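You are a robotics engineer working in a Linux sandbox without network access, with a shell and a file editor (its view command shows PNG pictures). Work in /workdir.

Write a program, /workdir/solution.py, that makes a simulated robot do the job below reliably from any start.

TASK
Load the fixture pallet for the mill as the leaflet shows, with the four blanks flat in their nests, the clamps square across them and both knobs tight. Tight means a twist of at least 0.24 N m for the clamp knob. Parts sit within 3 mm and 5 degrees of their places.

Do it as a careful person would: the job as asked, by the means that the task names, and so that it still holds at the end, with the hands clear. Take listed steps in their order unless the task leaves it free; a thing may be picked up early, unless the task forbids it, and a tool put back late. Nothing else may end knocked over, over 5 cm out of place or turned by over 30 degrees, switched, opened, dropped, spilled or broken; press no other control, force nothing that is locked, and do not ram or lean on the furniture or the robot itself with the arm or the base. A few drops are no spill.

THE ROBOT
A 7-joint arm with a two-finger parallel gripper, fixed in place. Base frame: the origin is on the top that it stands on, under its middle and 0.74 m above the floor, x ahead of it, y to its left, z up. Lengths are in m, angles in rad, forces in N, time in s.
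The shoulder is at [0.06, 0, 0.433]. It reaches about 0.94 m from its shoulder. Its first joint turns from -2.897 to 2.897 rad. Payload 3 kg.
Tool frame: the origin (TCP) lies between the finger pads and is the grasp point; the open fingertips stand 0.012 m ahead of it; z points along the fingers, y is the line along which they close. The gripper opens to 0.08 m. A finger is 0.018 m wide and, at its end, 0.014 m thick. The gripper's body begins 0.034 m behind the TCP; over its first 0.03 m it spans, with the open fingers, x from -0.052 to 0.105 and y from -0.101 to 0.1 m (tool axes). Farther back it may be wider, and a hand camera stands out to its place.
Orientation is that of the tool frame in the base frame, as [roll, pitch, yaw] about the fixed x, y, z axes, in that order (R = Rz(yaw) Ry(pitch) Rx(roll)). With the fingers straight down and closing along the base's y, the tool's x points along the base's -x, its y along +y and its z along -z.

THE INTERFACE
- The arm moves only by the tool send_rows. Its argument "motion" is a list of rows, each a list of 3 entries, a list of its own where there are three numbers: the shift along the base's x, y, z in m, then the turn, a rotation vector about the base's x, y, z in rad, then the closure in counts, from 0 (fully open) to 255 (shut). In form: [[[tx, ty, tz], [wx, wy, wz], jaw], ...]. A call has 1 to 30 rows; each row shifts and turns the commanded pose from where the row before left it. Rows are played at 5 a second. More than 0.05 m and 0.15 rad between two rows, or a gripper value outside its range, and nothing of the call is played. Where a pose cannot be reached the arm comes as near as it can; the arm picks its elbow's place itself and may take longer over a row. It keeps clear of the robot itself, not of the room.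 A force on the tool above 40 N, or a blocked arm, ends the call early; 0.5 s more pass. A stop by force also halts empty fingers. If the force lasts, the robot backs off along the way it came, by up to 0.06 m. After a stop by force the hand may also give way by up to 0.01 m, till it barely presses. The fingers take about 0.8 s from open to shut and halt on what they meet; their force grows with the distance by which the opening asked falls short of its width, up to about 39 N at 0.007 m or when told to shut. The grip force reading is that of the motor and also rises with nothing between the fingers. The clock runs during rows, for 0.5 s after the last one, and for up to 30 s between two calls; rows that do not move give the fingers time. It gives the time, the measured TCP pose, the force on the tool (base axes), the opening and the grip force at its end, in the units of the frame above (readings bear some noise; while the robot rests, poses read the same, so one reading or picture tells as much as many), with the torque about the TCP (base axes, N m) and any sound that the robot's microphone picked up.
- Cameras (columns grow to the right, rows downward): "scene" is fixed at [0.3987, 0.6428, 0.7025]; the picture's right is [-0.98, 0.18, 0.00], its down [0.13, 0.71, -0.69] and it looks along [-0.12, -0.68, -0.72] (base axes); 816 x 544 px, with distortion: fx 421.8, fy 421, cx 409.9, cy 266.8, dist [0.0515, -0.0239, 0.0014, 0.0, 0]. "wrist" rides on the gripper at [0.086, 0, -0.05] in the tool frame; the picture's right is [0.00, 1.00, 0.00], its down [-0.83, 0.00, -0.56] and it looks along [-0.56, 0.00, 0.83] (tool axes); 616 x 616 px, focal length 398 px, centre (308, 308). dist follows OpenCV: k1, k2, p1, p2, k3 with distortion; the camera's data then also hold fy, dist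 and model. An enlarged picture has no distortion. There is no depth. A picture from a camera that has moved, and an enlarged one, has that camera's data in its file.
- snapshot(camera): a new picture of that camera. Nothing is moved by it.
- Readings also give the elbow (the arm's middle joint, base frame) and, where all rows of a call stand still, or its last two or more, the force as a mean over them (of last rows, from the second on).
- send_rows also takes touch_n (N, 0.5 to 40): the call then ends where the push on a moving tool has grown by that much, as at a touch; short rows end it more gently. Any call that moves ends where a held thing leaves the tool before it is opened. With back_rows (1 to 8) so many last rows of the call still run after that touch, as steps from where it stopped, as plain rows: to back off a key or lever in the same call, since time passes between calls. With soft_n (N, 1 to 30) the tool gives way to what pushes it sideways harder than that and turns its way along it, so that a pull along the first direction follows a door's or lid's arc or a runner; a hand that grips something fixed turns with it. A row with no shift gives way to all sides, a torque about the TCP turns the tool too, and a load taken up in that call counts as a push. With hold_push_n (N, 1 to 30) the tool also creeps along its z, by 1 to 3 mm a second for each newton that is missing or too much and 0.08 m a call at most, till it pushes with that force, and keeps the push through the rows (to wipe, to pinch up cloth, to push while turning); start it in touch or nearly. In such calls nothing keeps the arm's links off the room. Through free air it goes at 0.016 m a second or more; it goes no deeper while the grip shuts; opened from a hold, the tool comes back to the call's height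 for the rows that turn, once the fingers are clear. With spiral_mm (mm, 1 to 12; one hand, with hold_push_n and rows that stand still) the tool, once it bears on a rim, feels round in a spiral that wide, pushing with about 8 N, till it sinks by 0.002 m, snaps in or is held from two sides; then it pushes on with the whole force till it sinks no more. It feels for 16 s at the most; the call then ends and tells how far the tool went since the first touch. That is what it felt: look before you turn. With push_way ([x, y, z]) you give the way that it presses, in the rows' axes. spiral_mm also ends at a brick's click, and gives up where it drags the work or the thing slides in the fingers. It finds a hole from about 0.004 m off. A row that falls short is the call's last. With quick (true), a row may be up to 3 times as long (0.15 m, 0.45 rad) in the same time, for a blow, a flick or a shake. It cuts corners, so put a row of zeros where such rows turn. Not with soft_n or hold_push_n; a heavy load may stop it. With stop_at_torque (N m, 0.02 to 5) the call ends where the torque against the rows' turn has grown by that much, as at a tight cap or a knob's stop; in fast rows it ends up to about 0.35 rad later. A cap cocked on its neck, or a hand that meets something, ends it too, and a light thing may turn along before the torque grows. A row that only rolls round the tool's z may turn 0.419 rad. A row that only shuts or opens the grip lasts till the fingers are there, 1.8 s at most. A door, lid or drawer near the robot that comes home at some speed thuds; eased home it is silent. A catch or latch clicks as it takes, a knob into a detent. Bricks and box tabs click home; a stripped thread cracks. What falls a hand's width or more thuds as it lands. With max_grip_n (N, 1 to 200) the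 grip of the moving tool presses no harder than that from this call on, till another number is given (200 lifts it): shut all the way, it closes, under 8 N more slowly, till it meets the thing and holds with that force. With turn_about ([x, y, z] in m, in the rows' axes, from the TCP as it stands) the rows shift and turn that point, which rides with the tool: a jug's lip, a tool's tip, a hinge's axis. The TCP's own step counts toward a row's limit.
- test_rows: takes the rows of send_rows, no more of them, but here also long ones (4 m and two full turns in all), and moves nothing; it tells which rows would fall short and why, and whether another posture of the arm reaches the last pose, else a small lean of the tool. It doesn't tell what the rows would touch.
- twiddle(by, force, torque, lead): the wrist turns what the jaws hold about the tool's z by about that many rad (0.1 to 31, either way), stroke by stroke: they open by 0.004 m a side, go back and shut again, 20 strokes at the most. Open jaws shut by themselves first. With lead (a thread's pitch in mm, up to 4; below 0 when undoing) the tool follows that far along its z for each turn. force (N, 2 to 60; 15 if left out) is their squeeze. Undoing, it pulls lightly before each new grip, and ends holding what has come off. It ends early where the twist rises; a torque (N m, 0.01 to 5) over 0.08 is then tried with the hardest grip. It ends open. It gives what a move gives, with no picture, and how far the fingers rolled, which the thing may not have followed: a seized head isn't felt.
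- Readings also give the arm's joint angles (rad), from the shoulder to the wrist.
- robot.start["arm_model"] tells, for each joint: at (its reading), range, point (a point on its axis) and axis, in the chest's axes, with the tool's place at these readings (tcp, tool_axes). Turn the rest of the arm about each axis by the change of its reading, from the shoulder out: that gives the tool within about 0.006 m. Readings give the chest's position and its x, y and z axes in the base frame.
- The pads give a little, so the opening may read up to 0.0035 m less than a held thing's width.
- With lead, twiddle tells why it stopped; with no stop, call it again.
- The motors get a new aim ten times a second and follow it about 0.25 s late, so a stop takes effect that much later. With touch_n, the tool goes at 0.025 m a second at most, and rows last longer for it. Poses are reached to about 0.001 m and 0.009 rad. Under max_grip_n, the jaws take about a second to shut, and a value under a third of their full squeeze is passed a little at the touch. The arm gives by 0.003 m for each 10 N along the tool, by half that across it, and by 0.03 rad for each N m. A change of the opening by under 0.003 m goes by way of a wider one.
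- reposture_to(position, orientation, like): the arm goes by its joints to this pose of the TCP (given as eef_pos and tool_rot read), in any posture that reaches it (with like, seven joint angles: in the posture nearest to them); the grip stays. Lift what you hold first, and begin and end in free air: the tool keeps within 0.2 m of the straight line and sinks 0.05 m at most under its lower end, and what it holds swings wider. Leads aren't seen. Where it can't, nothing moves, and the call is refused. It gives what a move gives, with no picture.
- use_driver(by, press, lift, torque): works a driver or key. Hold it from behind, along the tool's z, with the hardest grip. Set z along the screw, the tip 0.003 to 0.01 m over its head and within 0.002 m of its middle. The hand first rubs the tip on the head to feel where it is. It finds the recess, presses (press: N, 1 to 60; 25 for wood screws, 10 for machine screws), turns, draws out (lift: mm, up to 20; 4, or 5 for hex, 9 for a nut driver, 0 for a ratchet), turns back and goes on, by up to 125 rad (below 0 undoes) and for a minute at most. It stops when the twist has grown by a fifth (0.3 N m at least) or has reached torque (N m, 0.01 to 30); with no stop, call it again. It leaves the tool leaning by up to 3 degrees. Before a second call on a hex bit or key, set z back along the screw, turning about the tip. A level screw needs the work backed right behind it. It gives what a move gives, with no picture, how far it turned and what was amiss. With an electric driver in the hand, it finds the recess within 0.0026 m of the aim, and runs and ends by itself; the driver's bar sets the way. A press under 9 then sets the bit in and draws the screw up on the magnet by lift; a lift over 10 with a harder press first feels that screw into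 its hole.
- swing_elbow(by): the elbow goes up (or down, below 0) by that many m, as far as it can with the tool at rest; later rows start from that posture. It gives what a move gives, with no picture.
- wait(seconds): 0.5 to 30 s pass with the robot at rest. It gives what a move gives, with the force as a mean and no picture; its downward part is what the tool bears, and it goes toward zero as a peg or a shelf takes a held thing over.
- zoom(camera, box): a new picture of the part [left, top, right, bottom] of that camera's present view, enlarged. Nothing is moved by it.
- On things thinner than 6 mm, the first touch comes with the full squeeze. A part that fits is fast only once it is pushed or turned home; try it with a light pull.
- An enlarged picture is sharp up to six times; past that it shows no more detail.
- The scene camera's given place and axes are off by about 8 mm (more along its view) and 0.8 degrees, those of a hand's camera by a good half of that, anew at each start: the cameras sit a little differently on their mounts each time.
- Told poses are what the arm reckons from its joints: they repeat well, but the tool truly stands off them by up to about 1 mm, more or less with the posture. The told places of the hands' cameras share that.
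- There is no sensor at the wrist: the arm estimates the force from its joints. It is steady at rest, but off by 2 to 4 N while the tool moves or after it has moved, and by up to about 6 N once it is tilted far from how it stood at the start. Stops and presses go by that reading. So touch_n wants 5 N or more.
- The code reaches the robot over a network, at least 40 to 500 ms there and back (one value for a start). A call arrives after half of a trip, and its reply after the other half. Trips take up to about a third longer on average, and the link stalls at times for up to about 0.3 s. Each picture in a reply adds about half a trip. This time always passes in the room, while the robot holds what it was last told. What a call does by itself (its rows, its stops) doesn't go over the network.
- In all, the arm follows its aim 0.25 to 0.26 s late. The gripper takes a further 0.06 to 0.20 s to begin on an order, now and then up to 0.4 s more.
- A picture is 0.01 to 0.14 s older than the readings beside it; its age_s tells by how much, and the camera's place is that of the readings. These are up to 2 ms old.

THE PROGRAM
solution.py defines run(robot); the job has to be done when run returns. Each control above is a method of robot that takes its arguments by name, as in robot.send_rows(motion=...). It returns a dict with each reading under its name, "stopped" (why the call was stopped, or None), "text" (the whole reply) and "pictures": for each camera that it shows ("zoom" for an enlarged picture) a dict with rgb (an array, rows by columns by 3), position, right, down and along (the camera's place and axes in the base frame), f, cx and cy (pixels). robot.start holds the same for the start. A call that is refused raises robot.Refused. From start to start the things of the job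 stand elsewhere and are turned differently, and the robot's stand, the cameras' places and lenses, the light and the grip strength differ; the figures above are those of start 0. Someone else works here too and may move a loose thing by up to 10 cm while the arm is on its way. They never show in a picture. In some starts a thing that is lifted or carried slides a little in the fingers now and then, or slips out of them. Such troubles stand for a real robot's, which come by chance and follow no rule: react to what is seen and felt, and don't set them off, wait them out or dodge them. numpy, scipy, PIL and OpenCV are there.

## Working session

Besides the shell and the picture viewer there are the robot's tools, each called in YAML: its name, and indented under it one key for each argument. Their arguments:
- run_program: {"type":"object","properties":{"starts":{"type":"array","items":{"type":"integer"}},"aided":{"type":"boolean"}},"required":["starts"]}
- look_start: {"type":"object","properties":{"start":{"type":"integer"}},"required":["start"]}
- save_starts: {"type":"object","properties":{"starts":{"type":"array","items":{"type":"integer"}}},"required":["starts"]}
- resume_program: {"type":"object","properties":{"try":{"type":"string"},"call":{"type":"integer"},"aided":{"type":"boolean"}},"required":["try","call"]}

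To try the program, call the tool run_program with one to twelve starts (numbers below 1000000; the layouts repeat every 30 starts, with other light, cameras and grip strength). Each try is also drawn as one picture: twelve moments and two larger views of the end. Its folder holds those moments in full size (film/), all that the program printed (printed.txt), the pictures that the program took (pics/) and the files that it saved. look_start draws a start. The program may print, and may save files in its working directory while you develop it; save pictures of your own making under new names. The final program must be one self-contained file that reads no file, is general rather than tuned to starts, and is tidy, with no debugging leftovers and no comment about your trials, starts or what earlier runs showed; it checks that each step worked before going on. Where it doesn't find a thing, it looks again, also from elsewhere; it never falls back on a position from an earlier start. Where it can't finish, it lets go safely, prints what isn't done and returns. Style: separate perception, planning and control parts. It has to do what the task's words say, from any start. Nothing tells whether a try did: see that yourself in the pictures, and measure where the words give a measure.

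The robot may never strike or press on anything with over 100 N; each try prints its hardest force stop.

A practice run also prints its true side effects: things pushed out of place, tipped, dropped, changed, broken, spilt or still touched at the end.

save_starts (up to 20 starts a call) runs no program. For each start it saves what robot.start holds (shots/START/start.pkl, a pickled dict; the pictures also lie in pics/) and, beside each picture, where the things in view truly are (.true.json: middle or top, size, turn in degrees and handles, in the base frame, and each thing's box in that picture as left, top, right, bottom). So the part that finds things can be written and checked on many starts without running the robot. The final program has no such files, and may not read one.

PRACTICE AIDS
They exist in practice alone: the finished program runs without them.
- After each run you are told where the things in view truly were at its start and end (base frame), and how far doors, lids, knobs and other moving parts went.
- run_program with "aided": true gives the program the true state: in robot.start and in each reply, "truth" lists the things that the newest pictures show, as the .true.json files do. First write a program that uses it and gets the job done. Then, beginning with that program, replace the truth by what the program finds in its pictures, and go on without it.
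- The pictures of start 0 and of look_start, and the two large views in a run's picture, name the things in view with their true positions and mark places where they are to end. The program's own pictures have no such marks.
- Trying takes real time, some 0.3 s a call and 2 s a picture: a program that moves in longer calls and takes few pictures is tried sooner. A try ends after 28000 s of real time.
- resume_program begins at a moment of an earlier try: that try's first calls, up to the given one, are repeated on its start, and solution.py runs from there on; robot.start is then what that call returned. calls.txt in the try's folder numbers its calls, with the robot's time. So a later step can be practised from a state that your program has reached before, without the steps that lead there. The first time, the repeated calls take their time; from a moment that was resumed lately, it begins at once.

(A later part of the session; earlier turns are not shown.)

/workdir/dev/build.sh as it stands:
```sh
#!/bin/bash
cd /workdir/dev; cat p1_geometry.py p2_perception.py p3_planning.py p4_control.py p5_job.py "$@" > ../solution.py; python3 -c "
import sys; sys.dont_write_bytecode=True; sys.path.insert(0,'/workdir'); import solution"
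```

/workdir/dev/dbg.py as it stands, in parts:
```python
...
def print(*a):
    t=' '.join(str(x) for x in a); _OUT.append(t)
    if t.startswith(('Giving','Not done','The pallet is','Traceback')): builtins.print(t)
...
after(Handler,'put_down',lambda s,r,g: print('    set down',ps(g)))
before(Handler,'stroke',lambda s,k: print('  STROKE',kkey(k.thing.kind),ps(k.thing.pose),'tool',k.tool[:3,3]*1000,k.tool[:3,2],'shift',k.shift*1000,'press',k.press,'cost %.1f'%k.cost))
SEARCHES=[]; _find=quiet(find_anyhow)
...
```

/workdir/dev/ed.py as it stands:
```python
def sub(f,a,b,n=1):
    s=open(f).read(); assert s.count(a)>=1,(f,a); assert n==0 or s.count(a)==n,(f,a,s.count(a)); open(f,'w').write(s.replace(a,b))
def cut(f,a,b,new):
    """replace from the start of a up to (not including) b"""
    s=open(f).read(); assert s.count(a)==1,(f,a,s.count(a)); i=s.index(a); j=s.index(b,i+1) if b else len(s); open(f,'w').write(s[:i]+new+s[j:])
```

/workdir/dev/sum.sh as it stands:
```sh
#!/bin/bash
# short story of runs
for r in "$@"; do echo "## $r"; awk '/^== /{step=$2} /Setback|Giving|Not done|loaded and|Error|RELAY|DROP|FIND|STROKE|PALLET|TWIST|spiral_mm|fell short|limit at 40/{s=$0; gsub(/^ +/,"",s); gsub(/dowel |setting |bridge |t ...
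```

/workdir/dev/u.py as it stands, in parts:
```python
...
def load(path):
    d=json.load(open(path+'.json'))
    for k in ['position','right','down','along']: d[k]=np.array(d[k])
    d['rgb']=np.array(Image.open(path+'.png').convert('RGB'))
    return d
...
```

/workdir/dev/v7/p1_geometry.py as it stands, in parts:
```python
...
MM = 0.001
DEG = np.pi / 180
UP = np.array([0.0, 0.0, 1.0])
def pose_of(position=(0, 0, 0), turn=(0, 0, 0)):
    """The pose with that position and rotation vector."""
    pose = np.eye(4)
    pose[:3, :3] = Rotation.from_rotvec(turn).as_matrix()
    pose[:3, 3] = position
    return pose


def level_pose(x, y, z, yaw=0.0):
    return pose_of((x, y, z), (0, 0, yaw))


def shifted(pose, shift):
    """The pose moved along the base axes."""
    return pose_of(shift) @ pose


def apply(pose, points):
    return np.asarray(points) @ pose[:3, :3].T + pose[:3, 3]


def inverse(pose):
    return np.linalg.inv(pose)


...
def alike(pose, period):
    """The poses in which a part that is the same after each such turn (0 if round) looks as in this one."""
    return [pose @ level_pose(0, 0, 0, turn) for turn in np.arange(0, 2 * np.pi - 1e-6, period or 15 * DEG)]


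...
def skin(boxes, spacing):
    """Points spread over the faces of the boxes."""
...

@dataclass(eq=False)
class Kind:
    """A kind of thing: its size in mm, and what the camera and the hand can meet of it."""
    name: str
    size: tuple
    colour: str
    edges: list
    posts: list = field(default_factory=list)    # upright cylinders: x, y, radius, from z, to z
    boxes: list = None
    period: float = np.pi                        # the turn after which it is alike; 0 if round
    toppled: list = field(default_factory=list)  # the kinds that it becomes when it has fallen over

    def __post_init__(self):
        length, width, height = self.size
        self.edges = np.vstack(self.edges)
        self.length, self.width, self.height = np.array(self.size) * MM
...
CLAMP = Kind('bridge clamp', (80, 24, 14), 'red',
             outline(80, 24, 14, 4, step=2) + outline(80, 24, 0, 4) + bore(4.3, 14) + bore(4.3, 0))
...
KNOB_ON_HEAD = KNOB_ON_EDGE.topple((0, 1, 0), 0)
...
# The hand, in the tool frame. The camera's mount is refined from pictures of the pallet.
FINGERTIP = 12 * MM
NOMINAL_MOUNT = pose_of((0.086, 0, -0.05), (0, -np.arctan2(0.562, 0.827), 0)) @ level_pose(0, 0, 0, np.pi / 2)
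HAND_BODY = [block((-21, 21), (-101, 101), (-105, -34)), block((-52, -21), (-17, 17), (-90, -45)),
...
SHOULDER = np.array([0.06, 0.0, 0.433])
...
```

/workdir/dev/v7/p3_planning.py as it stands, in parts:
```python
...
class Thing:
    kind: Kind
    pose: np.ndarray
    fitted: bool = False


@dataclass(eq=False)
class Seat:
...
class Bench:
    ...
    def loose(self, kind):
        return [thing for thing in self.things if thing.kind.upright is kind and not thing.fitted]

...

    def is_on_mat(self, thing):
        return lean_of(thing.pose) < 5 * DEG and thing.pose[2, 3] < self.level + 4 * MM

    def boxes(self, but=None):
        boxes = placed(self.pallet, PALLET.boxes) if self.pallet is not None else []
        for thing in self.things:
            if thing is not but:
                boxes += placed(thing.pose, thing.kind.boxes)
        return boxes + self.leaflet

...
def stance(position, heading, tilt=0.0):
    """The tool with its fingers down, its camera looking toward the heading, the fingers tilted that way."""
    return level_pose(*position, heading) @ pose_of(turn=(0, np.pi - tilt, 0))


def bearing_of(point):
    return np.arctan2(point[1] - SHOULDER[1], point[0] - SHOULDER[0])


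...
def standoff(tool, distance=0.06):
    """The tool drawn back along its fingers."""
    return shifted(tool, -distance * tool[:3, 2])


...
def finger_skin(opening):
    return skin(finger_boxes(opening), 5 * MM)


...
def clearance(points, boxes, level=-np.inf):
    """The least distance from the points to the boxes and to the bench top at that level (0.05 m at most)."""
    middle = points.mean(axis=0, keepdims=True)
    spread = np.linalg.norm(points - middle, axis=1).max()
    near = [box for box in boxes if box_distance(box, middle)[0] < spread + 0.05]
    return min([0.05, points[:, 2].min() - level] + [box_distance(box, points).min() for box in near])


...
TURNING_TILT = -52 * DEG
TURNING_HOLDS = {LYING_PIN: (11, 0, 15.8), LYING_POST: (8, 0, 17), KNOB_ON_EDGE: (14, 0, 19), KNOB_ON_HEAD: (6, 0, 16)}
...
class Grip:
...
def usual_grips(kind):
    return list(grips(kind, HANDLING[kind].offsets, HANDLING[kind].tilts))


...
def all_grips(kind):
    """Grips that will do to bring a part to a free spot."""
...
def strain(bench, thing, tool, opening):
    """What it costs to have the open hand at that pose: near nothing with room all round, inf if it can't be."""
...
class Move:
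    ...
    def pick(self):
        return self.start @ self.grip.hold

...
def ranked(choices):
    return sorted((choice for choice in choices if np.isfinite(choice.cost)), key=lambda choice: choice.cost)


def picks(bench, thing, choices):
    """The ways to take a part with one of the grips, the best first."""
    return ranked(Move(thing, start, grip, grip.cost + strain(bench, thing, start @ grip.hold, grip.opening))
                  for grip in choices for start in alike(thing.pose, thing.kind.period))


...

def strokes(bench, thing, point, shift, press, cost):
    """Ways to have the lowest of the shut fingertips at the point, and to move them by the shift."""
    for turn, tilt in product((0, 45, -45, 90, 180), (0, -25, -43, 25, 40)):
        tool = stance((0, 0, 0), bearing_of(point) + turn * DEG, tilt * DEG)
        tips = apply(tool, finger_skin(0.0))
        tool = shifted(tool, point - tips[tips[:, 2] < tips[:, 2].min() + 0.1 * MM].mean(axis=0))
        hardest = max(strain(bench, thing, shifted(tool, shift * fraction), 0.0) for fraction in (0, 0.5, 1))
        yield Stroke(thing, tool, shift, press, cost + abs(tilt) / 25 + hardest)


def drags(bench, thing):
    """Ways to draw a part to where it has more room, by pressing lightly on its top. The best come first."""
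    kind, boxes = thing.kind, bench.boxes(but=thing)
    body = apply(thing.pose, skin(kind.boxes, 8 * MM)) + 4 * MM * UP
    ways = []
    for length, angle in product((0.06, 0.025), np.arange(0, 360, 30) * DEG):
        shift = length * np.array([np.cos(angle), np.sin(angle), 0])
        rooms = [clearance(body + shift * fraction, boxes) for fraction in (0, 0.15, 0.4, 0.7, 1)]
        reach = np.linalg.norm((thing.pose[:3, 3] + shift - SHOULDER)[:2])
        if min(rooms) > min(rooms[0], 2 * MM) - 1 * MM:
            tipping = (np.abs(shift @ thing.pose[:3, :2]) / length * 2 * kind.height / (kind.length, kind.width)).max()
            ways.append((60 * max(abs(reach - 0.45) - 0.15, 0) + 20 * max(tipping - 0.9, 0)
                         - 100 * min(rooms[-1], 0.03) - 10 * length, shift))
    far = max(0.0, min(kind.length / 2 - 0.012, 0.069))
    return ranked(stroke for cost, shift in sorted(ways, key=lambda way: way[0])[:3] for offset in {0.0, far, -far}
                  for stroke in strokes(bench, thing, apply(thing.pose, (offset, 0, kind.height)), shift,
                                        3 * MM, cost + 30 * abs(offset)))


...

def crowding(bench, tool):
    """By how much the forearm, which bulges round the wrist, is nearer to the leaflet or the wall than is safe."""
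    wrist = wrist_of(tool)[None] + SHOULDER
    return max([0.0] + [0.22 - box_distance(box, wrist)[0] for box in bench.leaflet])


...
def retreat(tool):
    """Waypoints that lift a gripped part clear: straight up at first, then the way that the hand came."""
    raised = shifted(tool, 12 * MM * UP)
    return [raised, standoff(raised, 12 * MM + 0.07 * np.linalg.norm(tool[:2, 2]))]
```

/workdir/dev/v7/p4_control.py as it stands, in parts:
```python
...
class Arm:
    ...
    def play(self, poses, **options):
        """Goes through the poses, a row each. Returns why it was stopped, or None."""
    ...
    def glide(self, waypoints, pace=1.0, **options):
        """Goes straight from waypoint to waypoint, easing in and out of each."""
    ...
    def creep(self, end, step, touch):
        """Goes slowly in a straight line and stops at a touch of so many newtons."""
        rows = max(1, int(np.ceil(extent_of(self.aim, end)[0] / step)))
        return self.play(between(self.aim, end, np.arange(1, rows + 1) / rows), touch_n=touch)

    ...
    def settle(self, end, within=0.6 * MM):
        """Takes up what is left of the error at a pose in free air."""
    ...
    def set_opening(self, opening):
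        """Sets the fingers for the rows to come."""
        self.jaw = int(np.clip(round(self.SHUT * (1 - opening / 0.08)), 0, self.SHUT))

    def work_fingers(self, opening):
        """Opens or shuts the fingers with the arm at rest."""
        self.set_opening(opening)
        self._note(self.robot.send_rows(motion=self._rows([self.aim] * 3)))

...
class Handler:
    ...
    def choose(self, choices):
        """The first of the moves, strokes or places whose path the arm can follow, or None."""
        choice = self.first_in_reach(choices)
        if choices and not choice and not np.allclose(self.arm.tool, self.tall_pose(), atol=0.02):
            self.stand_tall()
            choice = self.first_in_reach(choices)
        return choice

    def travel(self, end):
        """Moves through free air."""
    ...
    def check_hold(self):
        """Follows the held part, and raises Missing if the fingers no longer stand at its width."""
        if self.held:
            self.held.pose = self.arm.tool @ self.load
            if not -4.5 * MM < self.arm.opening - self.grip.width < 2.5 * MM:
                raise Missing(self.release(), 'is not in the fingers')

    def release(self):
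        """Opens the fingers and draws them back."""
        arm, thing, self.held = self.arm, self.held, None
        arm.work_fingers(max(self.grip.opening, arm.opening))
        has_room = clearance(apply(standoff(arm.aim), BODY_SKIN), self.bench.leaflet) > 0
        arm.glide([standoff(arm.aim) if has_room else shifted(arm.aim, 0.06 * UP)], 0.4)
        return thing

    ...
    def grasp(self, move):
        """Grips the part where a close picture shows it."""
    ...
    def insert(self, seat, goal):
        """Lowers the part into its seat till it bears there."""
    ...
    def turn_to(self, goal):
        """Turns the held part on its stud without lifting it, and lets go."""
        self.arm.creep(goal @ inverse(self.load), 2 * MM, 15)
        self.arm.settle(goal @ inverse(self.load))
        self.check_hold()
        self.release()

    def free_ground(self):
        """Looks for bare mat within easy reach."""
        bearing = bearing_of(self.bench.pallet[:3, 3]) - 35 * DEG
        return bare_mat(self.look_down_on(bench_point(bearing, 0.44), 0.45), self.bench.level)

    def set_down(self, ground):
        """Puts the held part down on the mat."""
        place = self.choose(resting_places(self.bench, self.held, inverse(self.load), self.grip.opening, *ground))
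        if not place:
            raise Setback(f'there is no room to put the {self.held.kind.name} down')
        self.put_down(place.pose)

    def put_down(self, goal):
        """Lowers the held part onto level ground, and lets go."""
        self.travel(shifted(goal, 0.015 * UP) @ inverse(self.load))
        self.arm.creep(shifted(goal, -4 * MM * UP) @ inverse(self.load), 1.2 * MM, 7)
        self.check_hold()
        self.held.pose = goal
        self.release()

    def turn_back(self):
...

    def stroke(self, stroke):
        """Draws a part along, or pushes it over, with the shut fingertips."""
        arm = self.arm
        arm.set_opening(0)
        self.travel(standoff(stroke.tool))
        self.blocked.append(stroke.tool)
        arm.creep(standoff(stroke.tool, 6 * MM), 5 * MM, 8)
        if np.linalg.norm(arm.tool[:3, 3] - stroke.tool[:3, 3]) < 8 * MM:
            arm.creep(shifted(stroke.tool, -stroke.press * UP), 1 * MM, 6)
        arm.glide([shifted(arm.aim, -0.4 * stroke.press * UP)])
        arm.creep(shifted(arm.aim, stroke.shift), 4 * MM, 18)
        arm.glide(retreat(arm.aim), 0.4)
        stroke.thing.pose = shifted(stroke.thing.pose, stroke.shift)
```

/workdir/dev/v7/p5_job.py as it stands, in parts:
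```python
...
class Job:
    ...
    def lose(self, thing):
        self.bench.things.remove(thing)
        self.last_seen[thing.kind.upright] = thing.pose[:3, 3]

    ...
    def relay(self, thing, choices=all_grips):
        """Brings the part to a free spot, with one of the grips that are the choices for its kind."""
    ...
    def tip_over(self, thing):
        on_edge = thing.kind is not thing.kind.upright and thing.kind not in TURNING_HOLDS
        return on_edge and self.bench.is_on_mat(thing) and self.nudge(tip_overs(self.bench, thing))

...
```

```bash
cd /workdir/dev; cat > /tmp/e.py <<'EOF'
import sys; sys.path.insert(0,'/workdir/dev')
from ed import *
pl,c,j='p3_planning.py','p4_control.py','p5_job.py'
sub(pl,"""    fitted: bool = False

""","""    fitted: bool = False
    laid: bool = False          # by the hand, on a spot with bare mat all round

""")
cut(pl,'''@dataclass
class Stroke:''','''@dataclass
class Place:''','''@dataclass
class Stroke:
    """The shut fingertips pressed lightly on a part's top, and moved along a track."""
    thing: Thing
    tool: np.ndarray
    track: np.ndarray           # shifts from where they begin, a few mm apart
    cost: float

    @property
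    def path(self):
        end = shifted(self.tool, self.track[-1])
        return [standoff(self.tool), self.tool, end, *retreat(end)]


''')
cut(pl,'def strokes(bench','def drags(bench','''def stroke_from(bench, thing, point, heading, tilt, track, cost):
    """The stroke that begins with the middle of the lowest face or edge of the shut fingertips at the point."""
    tool = stance((0, 0, 0), heading, tilt)
    tips = apply(tool, finger_skin(0.0))
    tool = shifted(tool, point - tips[tips[:, 2] < tips[:, 2].min() + 0.1 * MM].mean(axis=0))
    hardest = max(strain(bench, thing, shifted(tool, track[at]), 0.0) for at in (0, len(track) // 2, -1))
    return Stroke(thing, tool, track, cost + abs(tilt) / (25 * DEG) + hardest)


''')
cut(pl,'''    far = max(0.0, min(kind.length / 2 - 0.012, 0.069))
''','def crowding(','''    far, choices = max(0.0, min(kind.length / 2 - 0.012, 0.069)), []
    for (cost, shift), offset in product(sorted(ways, key=lambda way: way[0])[:3], {0.0, far, -far}):
        point = apply(thing.pose, (offset, 0, kind.height))
        track = np.linspace(0, shift, int(np.linalg.norm(shift) / (4 * MM)) + 1)
        choices += [stroke_from(bench, thing, point, bearing_of(point) + turn * DEG, tilt * DEG, track,
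                                cost + 30 * abs(offset))
                    for turn, tilt in product((0, 45, -45, 90, 180), (0, -25, -43, 25, 40))]
    return ranked(choices)


def tip_overs(bench, thing):
    """Ways to bring a part that stands on its edge back onto its underside, the best first.

    A push would only slide it. So the fingertips press on its top, just inside the side that is to go down,
    follow the arc about its foot till it is past its balance, and slip off ahead of it.
    """
    kind, choices = thing.kind, []
    depth, inset = abs(kind.way_back @ (kind.length, kind.width, 0)), 4 * MM
    angles = np.linspace(0, np.arctan2(depth, kind.height) + 20 * DEG, 12)
    ahead = inset * (1 - np.cos(angles)) + kind.height * np.sin(angles)
    sink = kind.height * (1 - np.cos(angles)) - inset * np.sin(angles)
    ahead = np.r_[ahead, np.linspace(ahead[-1], np.hypot(depth, kind.height) + inset + 5 * MM, 9)[1:]]
    sink = np.r_[sink, [sink[-1]] * 8]
    for pose in alike(thing.pose, kind.period):
        way = pose[:3, :3] @ kind.way_back * (1, 1, 0)
        body = apply(pose, skin(kind.boxes, 8 * MM)) + 4 * MM * UP
        if all(clearance(body + way * kind.height * reach, bench.boxes(but=thing)) > 0 for reach in (0.5, 1, 1.3)):
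            point = apply(pose, kind.height * UP) + way * (depth / 2 - inset + FINGER_WIDTH / 2)
            choices += [stroke_from(bench, thing, point, np.arctan2(way[1], way[0]) + turn, 0.0,
                                    np.outer(ahead, way) - np.outer(sink, UP), 0.0) for turn in (0, np.pi)]
    return ranked(choices)


''')
sub('p1_geometry.py',"FINGERTIP = 12 * MM\n","FINGERTIP, FINGER_WIDTH = 12 * MM, 18 * MM\n")
cut(c,'    def stroke(self, stroke):',None,'''    def stroke(self, stroke):
        """Draws a part along, or tips it over, with the shut fingertips."""
        arm, near = self.arm, standoff(stroke.tool, 6 * MM)
        arm.set_opening(0)
        self.travel(standoff(stroke.tool))
        self.blocked.append(stroke.tool)
        if not arm.creep(near, 5 * MM, 8):
            arm.settle(near)
            arm.creep(shifted(stroke.tool, -3 * MM * UP), 1 * MM, 6)
        if np.linalg.norm(arm.tool[:3, 3] - stroke.tool[:3, 3]) < 8 * MM:
            arm.glide([shifted(arm.aim, -1.3 * MM * UP)])
            arm.play([shifted(arm.aim, shift) for shift in stroke.track[1:]], touch_n=18)
            stroke.thing.pose = shifted(stroke.thing.pose, stroke.track[-1] * (1, 1, 0))
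        arm.glide(retreat(arm.aim), 0.4)
''')
sub(c,"""        self.put_down(place.pose)
""","""        self.put_down(place.pose).laid = True
""")
sub(c,'''        """Lowers the held part onto level ground, and lets go."""''','''        """Lowers the held part onto level ground, lets go, and returns it."""''')
sub(c,"""        self.held.pose = goal
        self.release()
""","""        self.held.pose = goal
        return self.release()
""")
sub(j,"on_edge and self.bench.is_on_mat(thing) and self.nudge","on_edge and thing.laid and self.nudge")
cut(pl,"    def is_on_mat(self, thing):","    def boxes(self, but=None):","")
sub('dbg.py',"'shift',k.shift*1000,'press',k.press,","'shift',k.track[-1]*1000,")
EOF
python3 /tmp/e.py; grep -n "is_on_mat\|strokes(" p*.py; ./build.sh dbg.py; sed -n '/^def drags/,/^def tip_overs/p' p3_planning.py
```

```text
def drags(bench, thing):
    """Ways to draw a part to where it has more room, by pressing lightly on its top. The best come first."""
    kind, boxes = thing.kind, bench.boxes(but=thing)
    body = apply(thing.pose, skin(kind.boxes, 8 * MM)) + 4 * MM * UP
    ways = []
    for length, angle in product((0.06, 0.025), np.arange(0, 360, 30) * DEG):
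        shift = length * np.array([np.cos(angle), np.sin(angle), 0])
        rooms = [clearance(body + shift * fraction, boxes) for fraction in (0, 0.15, 0.4, 0.7, 1)]
        reach = np.linalg.norm((thing.pose[:3, 3] + shift - SHOULDER)[:2])
        if min(rooms) > min(rooms[0], 2 * MM) - 1 * MM:
            tipping = (np.abs(shift @ thing.pose[:3, :2]) / length * 2 * kind.height / (kind.length, kind.width)).max()
            ways.append((60 * max(abs(reach - 0.45) - 0.15, 0) + 20 * max(tipping - 0.9, 0)
                         - 100 * min(rooms[-1], 0.03) - 10 * length, shift))
    far, choices = max(0.0, min(kind.length / 2 - 0.012, 0.069)), []
    for (cost, shift), offset in product(sorted(ways, key=lambda way: way[0])[:3], {0.0, far, -far}):
        point = apply(thing.pose, (offset, 0, kind.height))
        track = np.linspace(0, shift, int(np.linalg.norm(shift) / (4 * MM)) + 1)
        choices += [stroke_from(bench, thing, point, bearing_of(point) + turn * DEG, tilt * DEG, track,
                                cost + 30 * abs(offset))
                    for turn, tilt in product((0, 45, -45, 90, 180), (0, -25, -43, 25, 40))]
    return ranked(choices)


def tip_overs(bench, thing):
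```

```bash
cd /workdir/dev; cat > top.py <<'EOF'

# ---- practice harness: topples parts before their step
def h_turn(job,thing,lie):
    h,b=job.handler,job.bench
    fall=lie.frame@inverse(thing.kind.frame)
    at=TURNING_HOLDS.get(lie,(11.5,0,16))
    g=Grip(inverse(fall)@stance(np.array(at)*MM,0,TURNING_TILT),lie.width,lie.width+10*MM,0.0)
    ground=h.free_ground()
    move=h.choose(picks(b,thing,[g]))
    if not move: print('HARNESS no grip'); return
    h.pick(move); h.held.kind=lie; h.load=h.load@inverse(fall); h.check_hold(); h.set_down(ground)
def h_pivot(job,thing,sign):
    k=thing.kind; k.way_back=np.array([0,sign,0])
    try: s=job.handler.choose(tip_overs(job.bench,thing))
    finally: del k.way_back
    if s: job.handler.stroke(s)
    else: print('HARNESS no stroke')
def h_roll(job,thing,sign):
    h,a=job.handler,job.arm
    h.pick(h.choose(picks(job.bench,thing,usual_grips(thing.kind))))
    p=thing.pose[:3,3].copy(); p[2]=0.118
    base=stance(p,bearing_of(p))
    h.travel(base); a.glide([base@pose_of(turn=(sign*80*DEG,0,0))],0.6)
    a.work_fingers(0.08); h.held=None
    a.glide([shifted(standoff(a.aim,0.04),0.02*UP)],0.3); a.glide([shifted(base,0.12*UP)],0.6)
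def h_far(job,kind): return max(job.bench.loose(kind),key=lambda t: np.linalg.norm(t.pose[:2,3]-SHOULDER[:2]))
def harness(job,k):
    kind=job.seats[k].kind
    if k in (4,5,6,11,12,13,14,15,16) and k in TOPPLE:
        t=h_far(job,kind); print('HARNESS',k,kind.name)
        job.relay(t)
        if k in (4,5): h_pivot(job,t,1 if k==4 else -1)
        if k==11: h_pivot(job,t,1)
        if k==12: h_roll(job,t,1)
        if k in (6,13,14,15,16): h_turn(job,t,kind.toppled[0])
        if k==16: h_turn(job,t,KNOB_ON_HEAD)
        job.lose(t); job.handler.blocked.clear()
    if k in (7,8) and k in TOPPLE:
        t=min(job.bench.loose(kind),key=lambda t: np.linalg.norm(t.pose[:2,3])); print('HARNESS',k,kind.name)
        job.relay(t); h_roll(job,t,1 if k==7 else -1); job.lose(t)
    if k==15 and 'skew' in TOPPLE:
        seat=job.seats[12]; c=seat.thing; h=job.handler; print('HARNESS skew')
        m=h.choose(picks(job.bench,c,all_grips(CLAMP))); h.grasp(m); h.turn_to(m.start@level_pose(0,0,0,25*DEG)); c.pose=seat.pose(job.bench.pallet)
    print('HARNESS done')
_adv=Job.advance; SEEN_SEATS=set()
def advance(self,seat):
    k=self.seats.index(seat)
    if k not in SEEN_SEATS:
        SEEN_SEATS.add(k)
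        try: harness(self,k)
        except Setback as s:
            print('HARNESS Setback',s)
            if isinstance(s,Missing): raise
    return _adv(self,seat)
Job.advance=advance
TOPPLE={4,5,6,7,11,12,13,15,16,'skew'}
EOF
sed -i 's/|PALLET|/|PALLET|HARNESS [^d]|/' sum.sh; ./build.sh dbg.py top.py
```

```text
(no output)
```

run_program:
  starts: [63,64]
  aided: true

```text
start 63: the program ran to its end; ended at 1507 s after 742 calls; force stops 0; side effects: none; picture: runs/046_start63/film.png
truly, at the start (base frame, m): nest bar middle [0.414, -0.008, 0.009], turned -49.0 degrees; nest bar middle [0.401, -0.083, 0.009], turned 138.0 degrees; bar blank middle [0.703, 0.448, 0.018], turned -138.0 degrees; bar blank middle [0.745, 0.401, 0.018], turned -138.0 degrees; bar blank middle [0.788, 0.354, 0.018], turned -138.0 degrees; bar blank middle [0.831, 0.306, 0.018], turned -138.0 degrees; dowel pin middle [0.554, 0.323, 0.019], turned -164.0 degrees; dowel pin middle [0.515, 0.312, 0.019], turned -164.0 degrees; dowel pin middle [0.477, 0.3, 0.019], turned -164.0 degrees; dowel pin middle [0.438, 0.289, 0.019], turned -164.0 degrees; setting post middle [0.437, 0.204, 0.019], turned -116.0 degrees; bridge clamp middle [0.223, 0.128, 0.007], turned -114.0 degrees; thrust collar middle [0.37, 0.187, 0.005], turned -122.0 degrees; bridge clamp middle [0.194, 0.004, 0.007], turned -147.0 degrees; thrust collar middle [0.344, 0.242, 0.005], turned -113.0 degrees; clamp knob middle [0.268, -0.101, 0.011], turned -159.0 degrees
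truly, at the end (base frame, m): nest bar middle [0.52, 0.185, 0.029], turned 45.0 degrees; nest bar middle [0.624, 0.082, 0.029], turned -135.0 degrees; bar blank middle [0.502, 0.064, 0.038], turned 135.0 degrees; bar blank middle [0.543, 0.106, 0.038], turned 135.0 degrees; bar blank middle [0.6, 0.163, 0.038], turned 135.0 degrees; bar blank middle [0.641, 0.204, 0.038], turned 135.0 degrees; dowel pin middle [0.613, 0.277, 0.02], turned -168.0 degrees; dowel pin middle [0.716, 0.174, 0.02], turned 180.0 degrees; setting post middle [0.573, 0.134, 0.031], turned -117.0 degrees; bridge clamp middle [0.238, 0.121, 0.012], turned -113.0 degrees; thrust collar middle [0.37, 0.187, 0.005], turned -122.0 degrees; bridge clamp middle [0.622, 0.183, 0.051], turned -135.0 degrees; thrust collar middle [0.344, 0.242, 0.005], turned -113.0 degrees; clamp knob middle [0.268, -0.101, 0.011], turned -159.0 degrees; clamp knob middle [0.434, -0.231, 0.011], turned -119.0 degrees; fixture pallet middle [0.572, 0.134, 0.038], turned -135.0 degrees
Traceback (most recent call last):
  File "solution.py", line 2265, in run
    try: _run(Spy(robot))
         ~~~~^^^^^^^^^^^^
  File "solution.py", line 2158, in run
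    job.complete(seat)
    ~~~~~~~~~~~~^^^^^^
  File "solution.py", line 2274, in _complete2
    return _c2(s,seat)
  File "solution.py", line 2262, in <lambda>
    Job.complete=lambda s,seat: None if seat.thing else _complete(s,seat)
                                                        ~~~~~~~~~^^^^^^^^
  File "solution.py", line 2225, in g
    fn(self,*a,**k); return old(self,*a,**k)
                            ~~~^^^^^^^^^^^^^
  File "solution.py", line 2126, in complete
    self.advance(seat)
    ~~~~~~~~~~~~^^^^^^
  File "solution.py", line 2329, in advance
    try: harness(self,k)
         ~~~~~~~^^^^^^^^
  File "solution.py", line 2309, in harness
    t=h_far(job,kind); print('HARNESS',k,kind.name)
  File "solution.py", line 2305, in h_far
    def h_far(job,kind): return max(job.bench.loose(kind),key=lambda t: np.linalg.norm(t.pose[:2,3]-SHOULDER[:2]))
                                ~~~^^^^^^^^^^^^^^^^^^^^^^^^^^^^^^^^^^^^^^^^^^^^^^^^^^^^^^^^^^^^^^^^^^^^^^^^^^^^^^^
ValueError: max() iterable argument is empty

start 64: the program ran to its end; ended at 882 s after 356 calls; force stops 0; side effects: none; picture: runs/046_start64/film.png
truly, at the start (base frame, m): nest bar middle [0.421, -0.006, 0.009], turned -41.0 degrees; nest bar middle [0.387, -0.062, 0.009], turned 138.0 degrees; bar blank middle [0.71, 0.414, 0.018], turned -140.0 degrees; bar blank middle [0.751, 0.365, 0.018], turned -140.0 degrees; bar blank middle [0.792, 0.317, 0.018], turned -140.0 degrees; bar blank middle [0.834, 0.268, 0.018], turned -140.0 degrees; dowel pin middle [0.527, 0.371, 0.019], turned -122.0 degrees; dowel pin middle [0.506, 0.337, 0.019], turned -122.0 degrees; dowel pin middle [0.484, 0.303, 0.019], turned -122.0 degrees; dowel pin middle [0.463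, 0.27, 0.019], turned -122.0 degrees; setting post middle [0.417, 0.245, 0.019], turned -149.0 degrees; bridge clamp middle [0.195, -0.009, 0.007], turned -131.0 degrees; thrust collar middle [0.4, 0.198, 0.005], turned -118.0 degrees; bridge clamp middle [0.274, -0.062, 0.007], turned -117.0 degrees; thrust collar middle [0.333, 0.198, 0.005], turned -127.0 degrees; clamp knob middle [0.336, -0.107, 0.011], turned -161.0 degrees
truly, at the end (base frame, m): nest bar middle [0.521, 0.185, 0.029], turned 45.0 degrees; nest bar middle [0.625, 0.083, 0.029], turned -135.0 degrees; bar blank middle [0.71, 0.414, 0.018], turned -140.0 degrees; bar blank middle [0.751, 0.365, 0.018], turned -140.0 degrees; bar blank middle [0.792, 0.317, 0.018], turned -140.0 degrees; bar blank middle [0.834, 0.268, 0.018], turned -140.0 degrees; dowel pin middle [0.613, 0.277, 0.02], turned -137.0 degrees; dowel pin middle [0.429, 0.093, 0.02], turned -148.0 degrees; dowel pin middle [0.532, -0.009, 0.02], turned -180.0 degrees; setting post middle [0.522, -0.171, 0.019], turned 69.0 degrees; bridge clamp middle [0.195, -0.009, 0.007], turned -131.0 degrees; thrust collar middle [0.4, 0.198, 0.005], turned -118.0 degrees; bridge clamp middle [0.274, -0.062, 0.007], turned -117.0 degrees; thrust collar middle [0.333, 0.198, 0.005], turned -127.0 degrees; clamp knob middle [0.336, -0.107, 0.011], turned -161.0 degrees; clamp knob middle [0.388, -0.154, 0.011], turned -152.0 degrees
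Giving up: the setting post could not be fitted.
Not done: 1 x setting post, 4 x blank, 2 x bridge clamp, 2 x thrust collar, 2 x clamp knob.
```

```bash
cd /workdir; dev/sum.sh runs/046_* | cut -c1-150 | awk '!/PALLET/' | head -120
```

```text
## runs/046_start63
[0] [50] t146 send_rows {'hold_push_n': 12, 'spiral_mm': 3, 'push_way': [0, 0, -1]} [612.3 276.2  34.2] w9.0 ['the tool went since the
[3] Setback: the pin sits askew in the fingers.
[4] HARNESS 4 bar
[4] pick (414.6 -7.5 -0.3; -49.3 lean 0.0) bar turn -48 tilt 0 open 31 RELAY
[4] HARNESS Setback the bar is not where it was
[4] Setback: the bar is not where it was.
[4] FIND 0 (415,-8) r160 bar(405,60,9 l0)0.93 bar#2(401,-80,27 l0)0.24
[4] pick (404.5 60.0 -0.3; -41.4 lean 0.0) bar turn -61 tilt 0 open 31 RELAY
[5] HARNESS 5 bar
[5] pick (400.9 -82.4 -0.3; 137.8 lean 0.0) bar turn -29 tilt 0 open 31 RELAY
[5] STROKE bar (307.4 -317.3 -0.3; 135.0 lean 0.0) shift [28.15 28.15 -9.26]
[5] FIND 1 (336,-289) r160 bar(310,-315,9 l0)0.87 bar(242,-246,9 l0)0.21
[6] HARNESS 6 post
[6] pick (436.6 203.3 -0.3; 30.0 lean 0.0) post turn 2 tilt 0 open 34 RELAY
[6] pick (456.9 -68.2 -0.3; 60.0 lean 0.0) post turn 70 tilt 38 open 34 RELAY
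[6] FIND 2 (347,-282) r160 post#0(342,-283,12 l0)0.75 post(427,-228,41 l0)0.06
[6] FIND 3 (342,-283) r15 post#0(342,-283,12 l0)0.76  
[6] pick (341.6 -282.9 -0.3; -86.8 lean 0.0) post#0 turn -41 tilt 52 open 34 RELAY
[7] HARNESS 7 blank
[7] pick (702.6 448.8 11.7; 42.1 lean 0.0) blank turn 7 tilt 15 open 44 RELAY
[7] pick (307.8 -317.5 -0.3; 0.0 lean 0.0) blank turn 49 tilt 0 open 44 RELAY
[7] FIND 4 (291,-296) r160 blank(307,-331,6 l0)0.86 blank(208,-446,6 l0)0.28
[11] HARNESS 11 clamp
[11] STROKE clamp (223.2 128.4 -0.3; 66.4 lean 0.0) shift [ 33.7  -14.74  -7.57]
[11] FIND 5 (257,114) r160 clamp(198,8,21 l0)0.42 clamp(238,121,7 l0)0.29
[11] FIND 6 (198,8) r15 clamp(197,4,21 l0)0.47  
[11] FIND 7 (238,121) r15 clamp(241,120,12 l3)0.24  
[11] FIND 8 (257,-116) r160 clamp(198,-2,21 l0)0.64  
[11] FIND 9 (198,-2) r15 clamp(197,4,21 l0)0.48  
[11] pick (197.2 3.6 13.7; 33.4 lean 0.0) clamp turn 26 tilt 28 open 34 RELAY
[11] Setback: the clamp is not in the fingers.
[11] FIND 10 (195,5) r160 clamp(197,4,21 l0)0.63 clamp#0(237,123,12 l0)0.47
[11] FIND 11 (197,4) r15 clamp(197,4,21 l0)0.47  
[11] FIND 12 (237,123) r15 clamp(235,122,7 l0)0.20  
[11] FIND 13 (317,-190) r160 clamp#0(452,-228,12 l0)0.04 clamp(433,-253,7 l0)0.02
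[11] FIND 14 (425,14) r160 clamp#0(494,110,32 l0)0.07 clamp#0(551,58,32 l0)0.05
[11] FIND 15 (303,208) r160 clamp#0(238,122,12 l0)0.39 clamp(445,110,51 l0)0.03
[11] FIND 16 (238,122) r15 clamp(240,120,7 l0)0.21  
[11] FIND 17 (211,-435) r160 clamp#0(167,-606,12 l0)0.07 clamp(253,-526,7 l0)0.02
[11] FIND 18 (429,-368) r160 clamp(429,-250,7 l0)0.04 clamp(428,-218,7 l0)0.02
[11] FIND 19 (584,-201) r160 clamp#0(653,-84,55 l23)-0.05  
[11] FIND 20 (635,21) r160 clamp#0(652,150,32 l0)0.07 clamp#0(674,-57,58 l12)-0.01
[11] FIND 21 (568,239) r160 clamp(619,184,51 l0)0.04 clamp#0(591,212,32 l0)0.03
[11] FIND 22 (401,394) r160 clamp#0(454,311,12 l0)0.05 clamp(516,320,21 l0)0.05
[11] FIND 23 (179,445) r160 clamp(101,326,7 l0)0.03 clamp(154,381,7 l0)0.01
[11] pick (194.6 2.5 -0.3; 33.3 lean 0.0) clamp turn 26 tilt 28 open 34 RELAY
[12] ValueError: max() iterable argument is empty
## runs/046_start64
[4] HARNESS 4 bar
[4] pick (421.1 -5.4 0.3; -40.6 lean 0.0) bar turn -40 tilt 0 open 31 RELAY
[4] STROKE bar (367.6 -321.8 0.3; -45.0 lean 0.0) shift [28.15 28.15 -9.26]
[4] FIND 0 (396,-294) r160 bar(368,-322,9 l0)0.90 bar#0(418,-383,13 l0)0.22
[5] HARNESS 5 bar
[5] pick (387.1 -61.7 0.3; 137.5 lean 0.0) bar turn -32 tilt 0 open 31 RELAY
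[5] STROKE bar (373.0 -321.5 0.3; 135.0 lean 0.0) shift [28.15 28.15 -9.26]
[5] FIND 1 (401,-293) r160 bar(375,-319,9 l0)0.85 bar#1(427,-379,13 l0)0.23
[6] HARNESS 6 post
[6] pick (416.8 245.5 0.3; 30.0 lean 0.0) post turn -5 tilt 0 open 34 RELAY
[6] pick (457.9 -66.4 0.3; 75.0 lean 0.0) post turn 85 tilt 38 open 34 RELAY
[6] HARNESS Setback there is no room to put the post down
     30 [6] Setback: there is no room to put the post down.
[6] Giving up: the post could not be fitted.
[6] Not done: 1 x post, 4 x blank, 2 x clamp, 2 x collar, 2 x nob.
```

```bash
cd /workdir; grep -A22 "HARNESS 6" runs/046_start64/dbg.txt | cut -c1-200; cd dev; tail -12 rs.py; python3 rs.py /tmp/s.png 046_start63:5 046_start63:7 046_start63:8 046_start63:12
```

```text
HARNESS 6 setting post
  pick (416.8 245.5 0.3; 30.0 lean 0.0) hold [ 0.  0. 30.] setting post turn -5 tilt 0 open 34 cost 0.0 RELAY
    fit #48 setting post d [-0.11  0.49 -0.  ] [-0. -0.  0.] s0.92 n116
    fit #49 setting post d [0.27 0.02 0.  ] [-0.  0. -0.] s0.81 n70
    held w23.8 load [ 0.12 -0.05 29.45] q [-0.01  0.72  0.41  2.37 -1.21  0.28  0.98]
      [241] t585 send_rows {'touch_n': 7} [457.6 -66.3  29.6] F [-0.6, -0.1, 2.3] M [-0.02, -0.15, 0.08] w23.8 ['stopped in row 15: touch']
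    set down (457.9 -66.4 0.3; -15.0 lean 0.0)
  pick (457.9 -66.4 0.3; 75.0 lean 0.0) hold [-5.  0. 27.] setting post turn 85 tilt 38 open 34 cost 1.0 RELAY
    fit #51 setting post d [1.99 0.51 0.  ] [0. 0. 0.] s0.79 n101
    fit #52 setting post d [-2.81  0.45 -0.  ] [ 0. -0.  0.] s0.49 n39
    held w23.5 load [15.6  -0.26 22.14] q [-1.46  0.86  0.81  2.53 -0.02  0.3  -2.05]
HARNESS Setback there is no room to put the setting post down
Setback: there is no room to put the setting post down.
Setback: there is no room to put the setting post down.
Setback: there is no room to put the setting post down.
Setback: there is no room to put the setting post down.
Setback: there is no room to put the setting post down.
Setback: there is no room to put the setting post down.
Setback: there is no room to put the setting post down.
Setback: there is no room to put the setting post down.
Setback: there is no room to put the setting post down.
Setback: there is no room to put the setting post down.
Setback: there is no room to put the setting post down.
    s['V']=V; s['K']=KINDS[s['kind']]; s['H']=[Sighting(KINDS[k],p,0) for k,p in s['hints']]
    return s
def redo(s): return find_anyhow(s['V'],s['K'],s['boxes'],s['level'],s['around'],s['radius'],s['likely'],s['H'])
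def show(res): return ' '.join('%s(%.0f,%.0f,%.0f l%.0f)%.2f'%(kkey(x.kind).split()[-1],*x.centre*1000,lean_of(x.pose)/DEG,x.support) for x in res[:3])
if __name__=='__main__':
    ims=[]
    for a in sys.argv[2:]:
        s=load_search(a); t=time.time(); res=redo(s); print(a,'%.0fs'%(time.time()-t),show(res),flush=True)
        if res:
            r=res[0]; vs=(s['V']+s['V'])[:3]
            ims+=[draw(v,r.kind,r.pose,s['boxes'],txt=a[-9:]+' %.2f'%fit_pose(v,r.kind,r.pose,(0.6,0.6,0,0,0,0),hiders=s['boxes']).support) for v in vs]
    sheet(ims,6,sys.argv[1])
046_start63:5 4s clamp(198,8,21 l0)0.42 clamp(238,121,7 l0)0.29 clamp(171,-11,21 l0)0.18
046_start63:7 2s clamp(241,120,12 l3)0.24
046_start63:8 4s clamp(198,-2,21 l0)0.64
046_start63:12 2s clamp(235,122,7 l0)0.20
```

View /tmp/s.png

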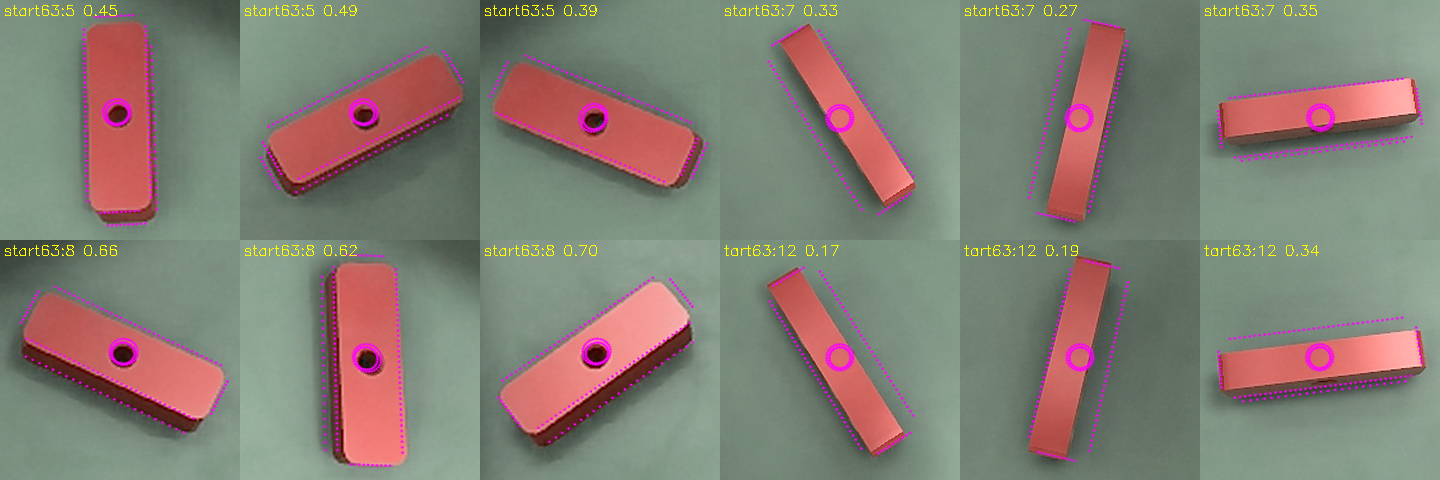

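```bash
cd /workdir; ls; ls dev; md5sum solution.py runs/044_start20/solution.py; wc -l dev/p*.py; diff <(cat dev/v7/p*.py) <(cat dev/p[1-5]*.py) | head -300
```

```text
dev
m0.png
m1.png
m2.png
pics
runs
shots
solution.py
start0
base0.py
build.sh
calls.py
collect.py
dbg.py
dd.py
drop.py
ed.py
ends.py
fit0.py
ft.py
hull.py
leaf.py
mont.py
ov.py
p1_geometry.py
p2_perception.py
p3_planning.py
p4_control.py
p5_job.py
rect.py
resid.py
resume.sh
rs.py
sep.py
slides.py
stock.py
sum.sh
t1.py
t2.py
t3.py
t4.py
t5.py
t6.py
top.py
tu.py
twist.py
twist2.py
u.py
v1
v2
v3
v4
v5
v6
v7
vw.py
x0.npy
x1.npy
63c408170756978a8f8acea97e8c005f  solution.py
5fb9f020199b8cce219ae9be4c4fe9b2  runs/044_start20/solution.py
   317 dev/p1_geometry.py
   621 dev/p2_perception.py
   511 dev/p3_planning.py
   395 dev/p4_control.py
   317 dev/p5_job.py
  2161 total
300c300
< FINGERTIP = 12 * MM
---
> FINGERTIP, FINGER_WIDTH = 12 * MM, 18 * MM
947a948
>     laid: bool = False          # by the hand, on a spot with bare mat all round
1009,1011d1009
<     def is_on_mat(self, thing):
<         return lean_of(thing.pose) < 5 * DEG and thing.pose[2, 3] < self.level + 4 * MM
< 
1223c1221
<     """The shut fingertips brought down on a part, or beside it, and moved by a level shift."""
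---
>     """The shut fingertips pressed lightly on a part's top, and moved along a track."""
1226,1227c1224
<     shift: np.ndarray
<     press: float                # how much farther down they may feel for the part's top
---
>     track: np.ndarray           # shifts from where they begin, a few mm apart
1232c1229
<         end = shifted(self.tool, self.shift)
---
>         end = shifted(self.tool, self.track[-1])
1275,1282c1272,1278
< def strokes(bench, thing, point, shift, press, cost):
<     """Ways to have the lowest of the shut fingertips at the point, and to move them by the shift."""
<     for turn, tilt in product((0, 45, -45, 90, 180), (0, -25, -43, 25, 40)):
<         tool = stance((0, 0, 0), bearing_of(point) + turn * DEG, tilt * DEG)
<         tips = apply(tool, finger_skin(0.0))
<         tool = shifted(tool, point - tips[tips[:, 2] < tips[:, 2].min() + 0.1 * MM].mean(axis=0))
<         hardest = max(strain(bench, thing, shifted(tool, shift * fraction), 0.0) for fraction in (0, 0.5, 1))
<         yield Stroke(thing, tool, shift, press, cost + abs(tilt) / 25 + hardest)
---
> def stroke_from(bench, thing, point, heading, tilt, track, cost):
>     """The stroke that begins with the middle of the lowest face or edge of the shut fingertips at the point."""
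>     tool = stance((0, 0, 0), heading, tilt)
>     tips = apply(tool, finger_skin(0.0))
>     tool = shifted(tool, point - tips[tips[:, 2] < tips[:, 2].min() + 0.1 * MM].mean(axis=0))
>     hardest = max(strain(bench, thing, shifted(tool, track[at]), 0.0) for at in (0, len(track) // 2, -1))
>     return Stroke(thing, tool, track, cost + abs(tilt) / (25 * DEG) + hardest)
1298,1301c1294,1301
<     far = max(0.0, min(kind.length / 2 - 0.012, 0.069))
<     return ranked(stroke for cost, shift in sorted(ways, key=lambda way: way[0])[:3] for offset in {0.0, far, -far}
<                   for stroke in strokes(bench, thing, apply(thing.pose, (offset, 0, kind.height)), shift,
<                                         3 * MM, cost + 30 * abs(offset)))
---
>     far, choices = max(0.0, min(kind.length / 2 - 0.012, 0.069)), []
>     for (cost, shift), offset in product(sorted(ways, key=lambda way: way[0])[:3], {0.0, far, -far}):
>         point = apply(thing.pose, (offset, 0, kind.height))
>         track = np.linspace(0, shift, int(np.linalg.norm(shift) / (4 * MM)) + 1)
>         choices += [stroke_from(bench, thing, point, bearing_of(point) + turn * DEG, tilt * DEG, track,
>                                 cost + 30 * abs(offset))
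>                     for turn, tilt in product((0, 45, -45, 90, 180), (0, -25, -43, 25, 40))]
>     return ranked(choices)
1305c1305,1309
<     """Ways to push a part that stands on its edge back onto its underside, the best first."""
---
>     """Ways to bring a part that stands on its edge back onto its underside, the best first.
> 
>     A push would only slide it. So the fingertips press on its top, just inside the side that is to go down,
>     follow the arc about its foot till it is past its balance, and slip off ahead of it.
>     """
1307c1311,1316
<     depth = abs(kind.way_back @ (kind.length, kind.width, 0))
---
>     depth, inset = abs(kind.way_back @ (kind.length, kind.width, 0)), 4 * MM
>     angles = np.linspace(0, np.arctan2(depth, kind.height) + 20 * DEG, 12)
>     ahead = inset * (1 - np.cos(angles)) + kind.height * np.sin(angles)
>     sink = kind.height * (1 - np.cos(angles)) - inset * np.sin(angles)
>     ahead = np.r_[ahead, np.linspace(ahead[-1], np.hypot(depth, kind.height) + inset + 5 * MM, 9)[1:]]
>     sink = np.r_[sink, [sink[-1]] * 8]
1312,1313c1321,1323
<             point = apply(pose, (kind.height - 4 * MM) * UP) - way * (depth / 2 + 0.021)
<             choices += strokes(bench, thing, point, way * (0.012 + kind.height), 0.0, 0.0)
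---
>             point = apply(pose, kind.height * UP) + way * (depth / 2 - inset + FINGER_WIDTH / 2)
>             choices += [stroke_from(bench, thing, point, np.arctan2(way[1], way[0]) + turn, 0.0,
>                                     np.outer(ahead, way) - np.outer(sink, UP), 0.0) for turn in (0, np.pi)]
1805c1815
<         self.put_down(place.pose)
---
>         self.put_down(place.pose).laid = True
1808c1818
<         """Lowers the held part onto level ground, and lets go."""
---
>         """Lowers the held part onto level ground, lets go, and returns it."""
1813c1823
<         self.release()
---
>         return self.release()
1822,1823c1832,1833
<         """Draws a part along, or pushes it over, with the shut fingertips."""
<         arm = self.arm
---
>         """Draws a part along, or tips it over, with the shut fingertips."""
>         arm, near = self.arm, standoff(stroke.tool, 6 * MM)
1827c1837,1839
<         arm.creep(standoff(stroke.tool, 6 * MM), 5 * MM, 8)
---
>         if not arm.creep(near, 5 * MM, 8):
>             arm.settle(near)
>             arm.creep(shifted(stroke.tool, -3 * MM * UP), 1 * MM, 6)
1829,1831c1841,1843
<             arm.creep(shifted(stroke.tool, -stroke.press * UP), 1 * MM, 6)
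<         arm.glide([shifted(arm.aim, -0.4 * stroke.press * UP)])
<         arm.creep(shifted(arm.aim, stroke.shift), 4 * MM, 18)
---
>             arm.glide([shifted(arm.aim, -1.3 * MM * UP)])
>             arm.play([shifted(arm.aim, shift) for shift in stroke.track[1:]], touch_n=18)
>             stroke.thing.pose = shifted(stroke.thing.pose, stroke.track[-1] * (1, 1, 0))
1833d1844
<         stroke.thing.pose = shifted(stroke.thing.pose, stroke.shift)
2008c2019
<         return on_edge and self.bench.is_on_mat(thing) and self.nudge(tip_overs(self.bench, thing))
---
>         return on_edge and thing.laid and self.nudge(tip_overs(self.bench, thing))
```

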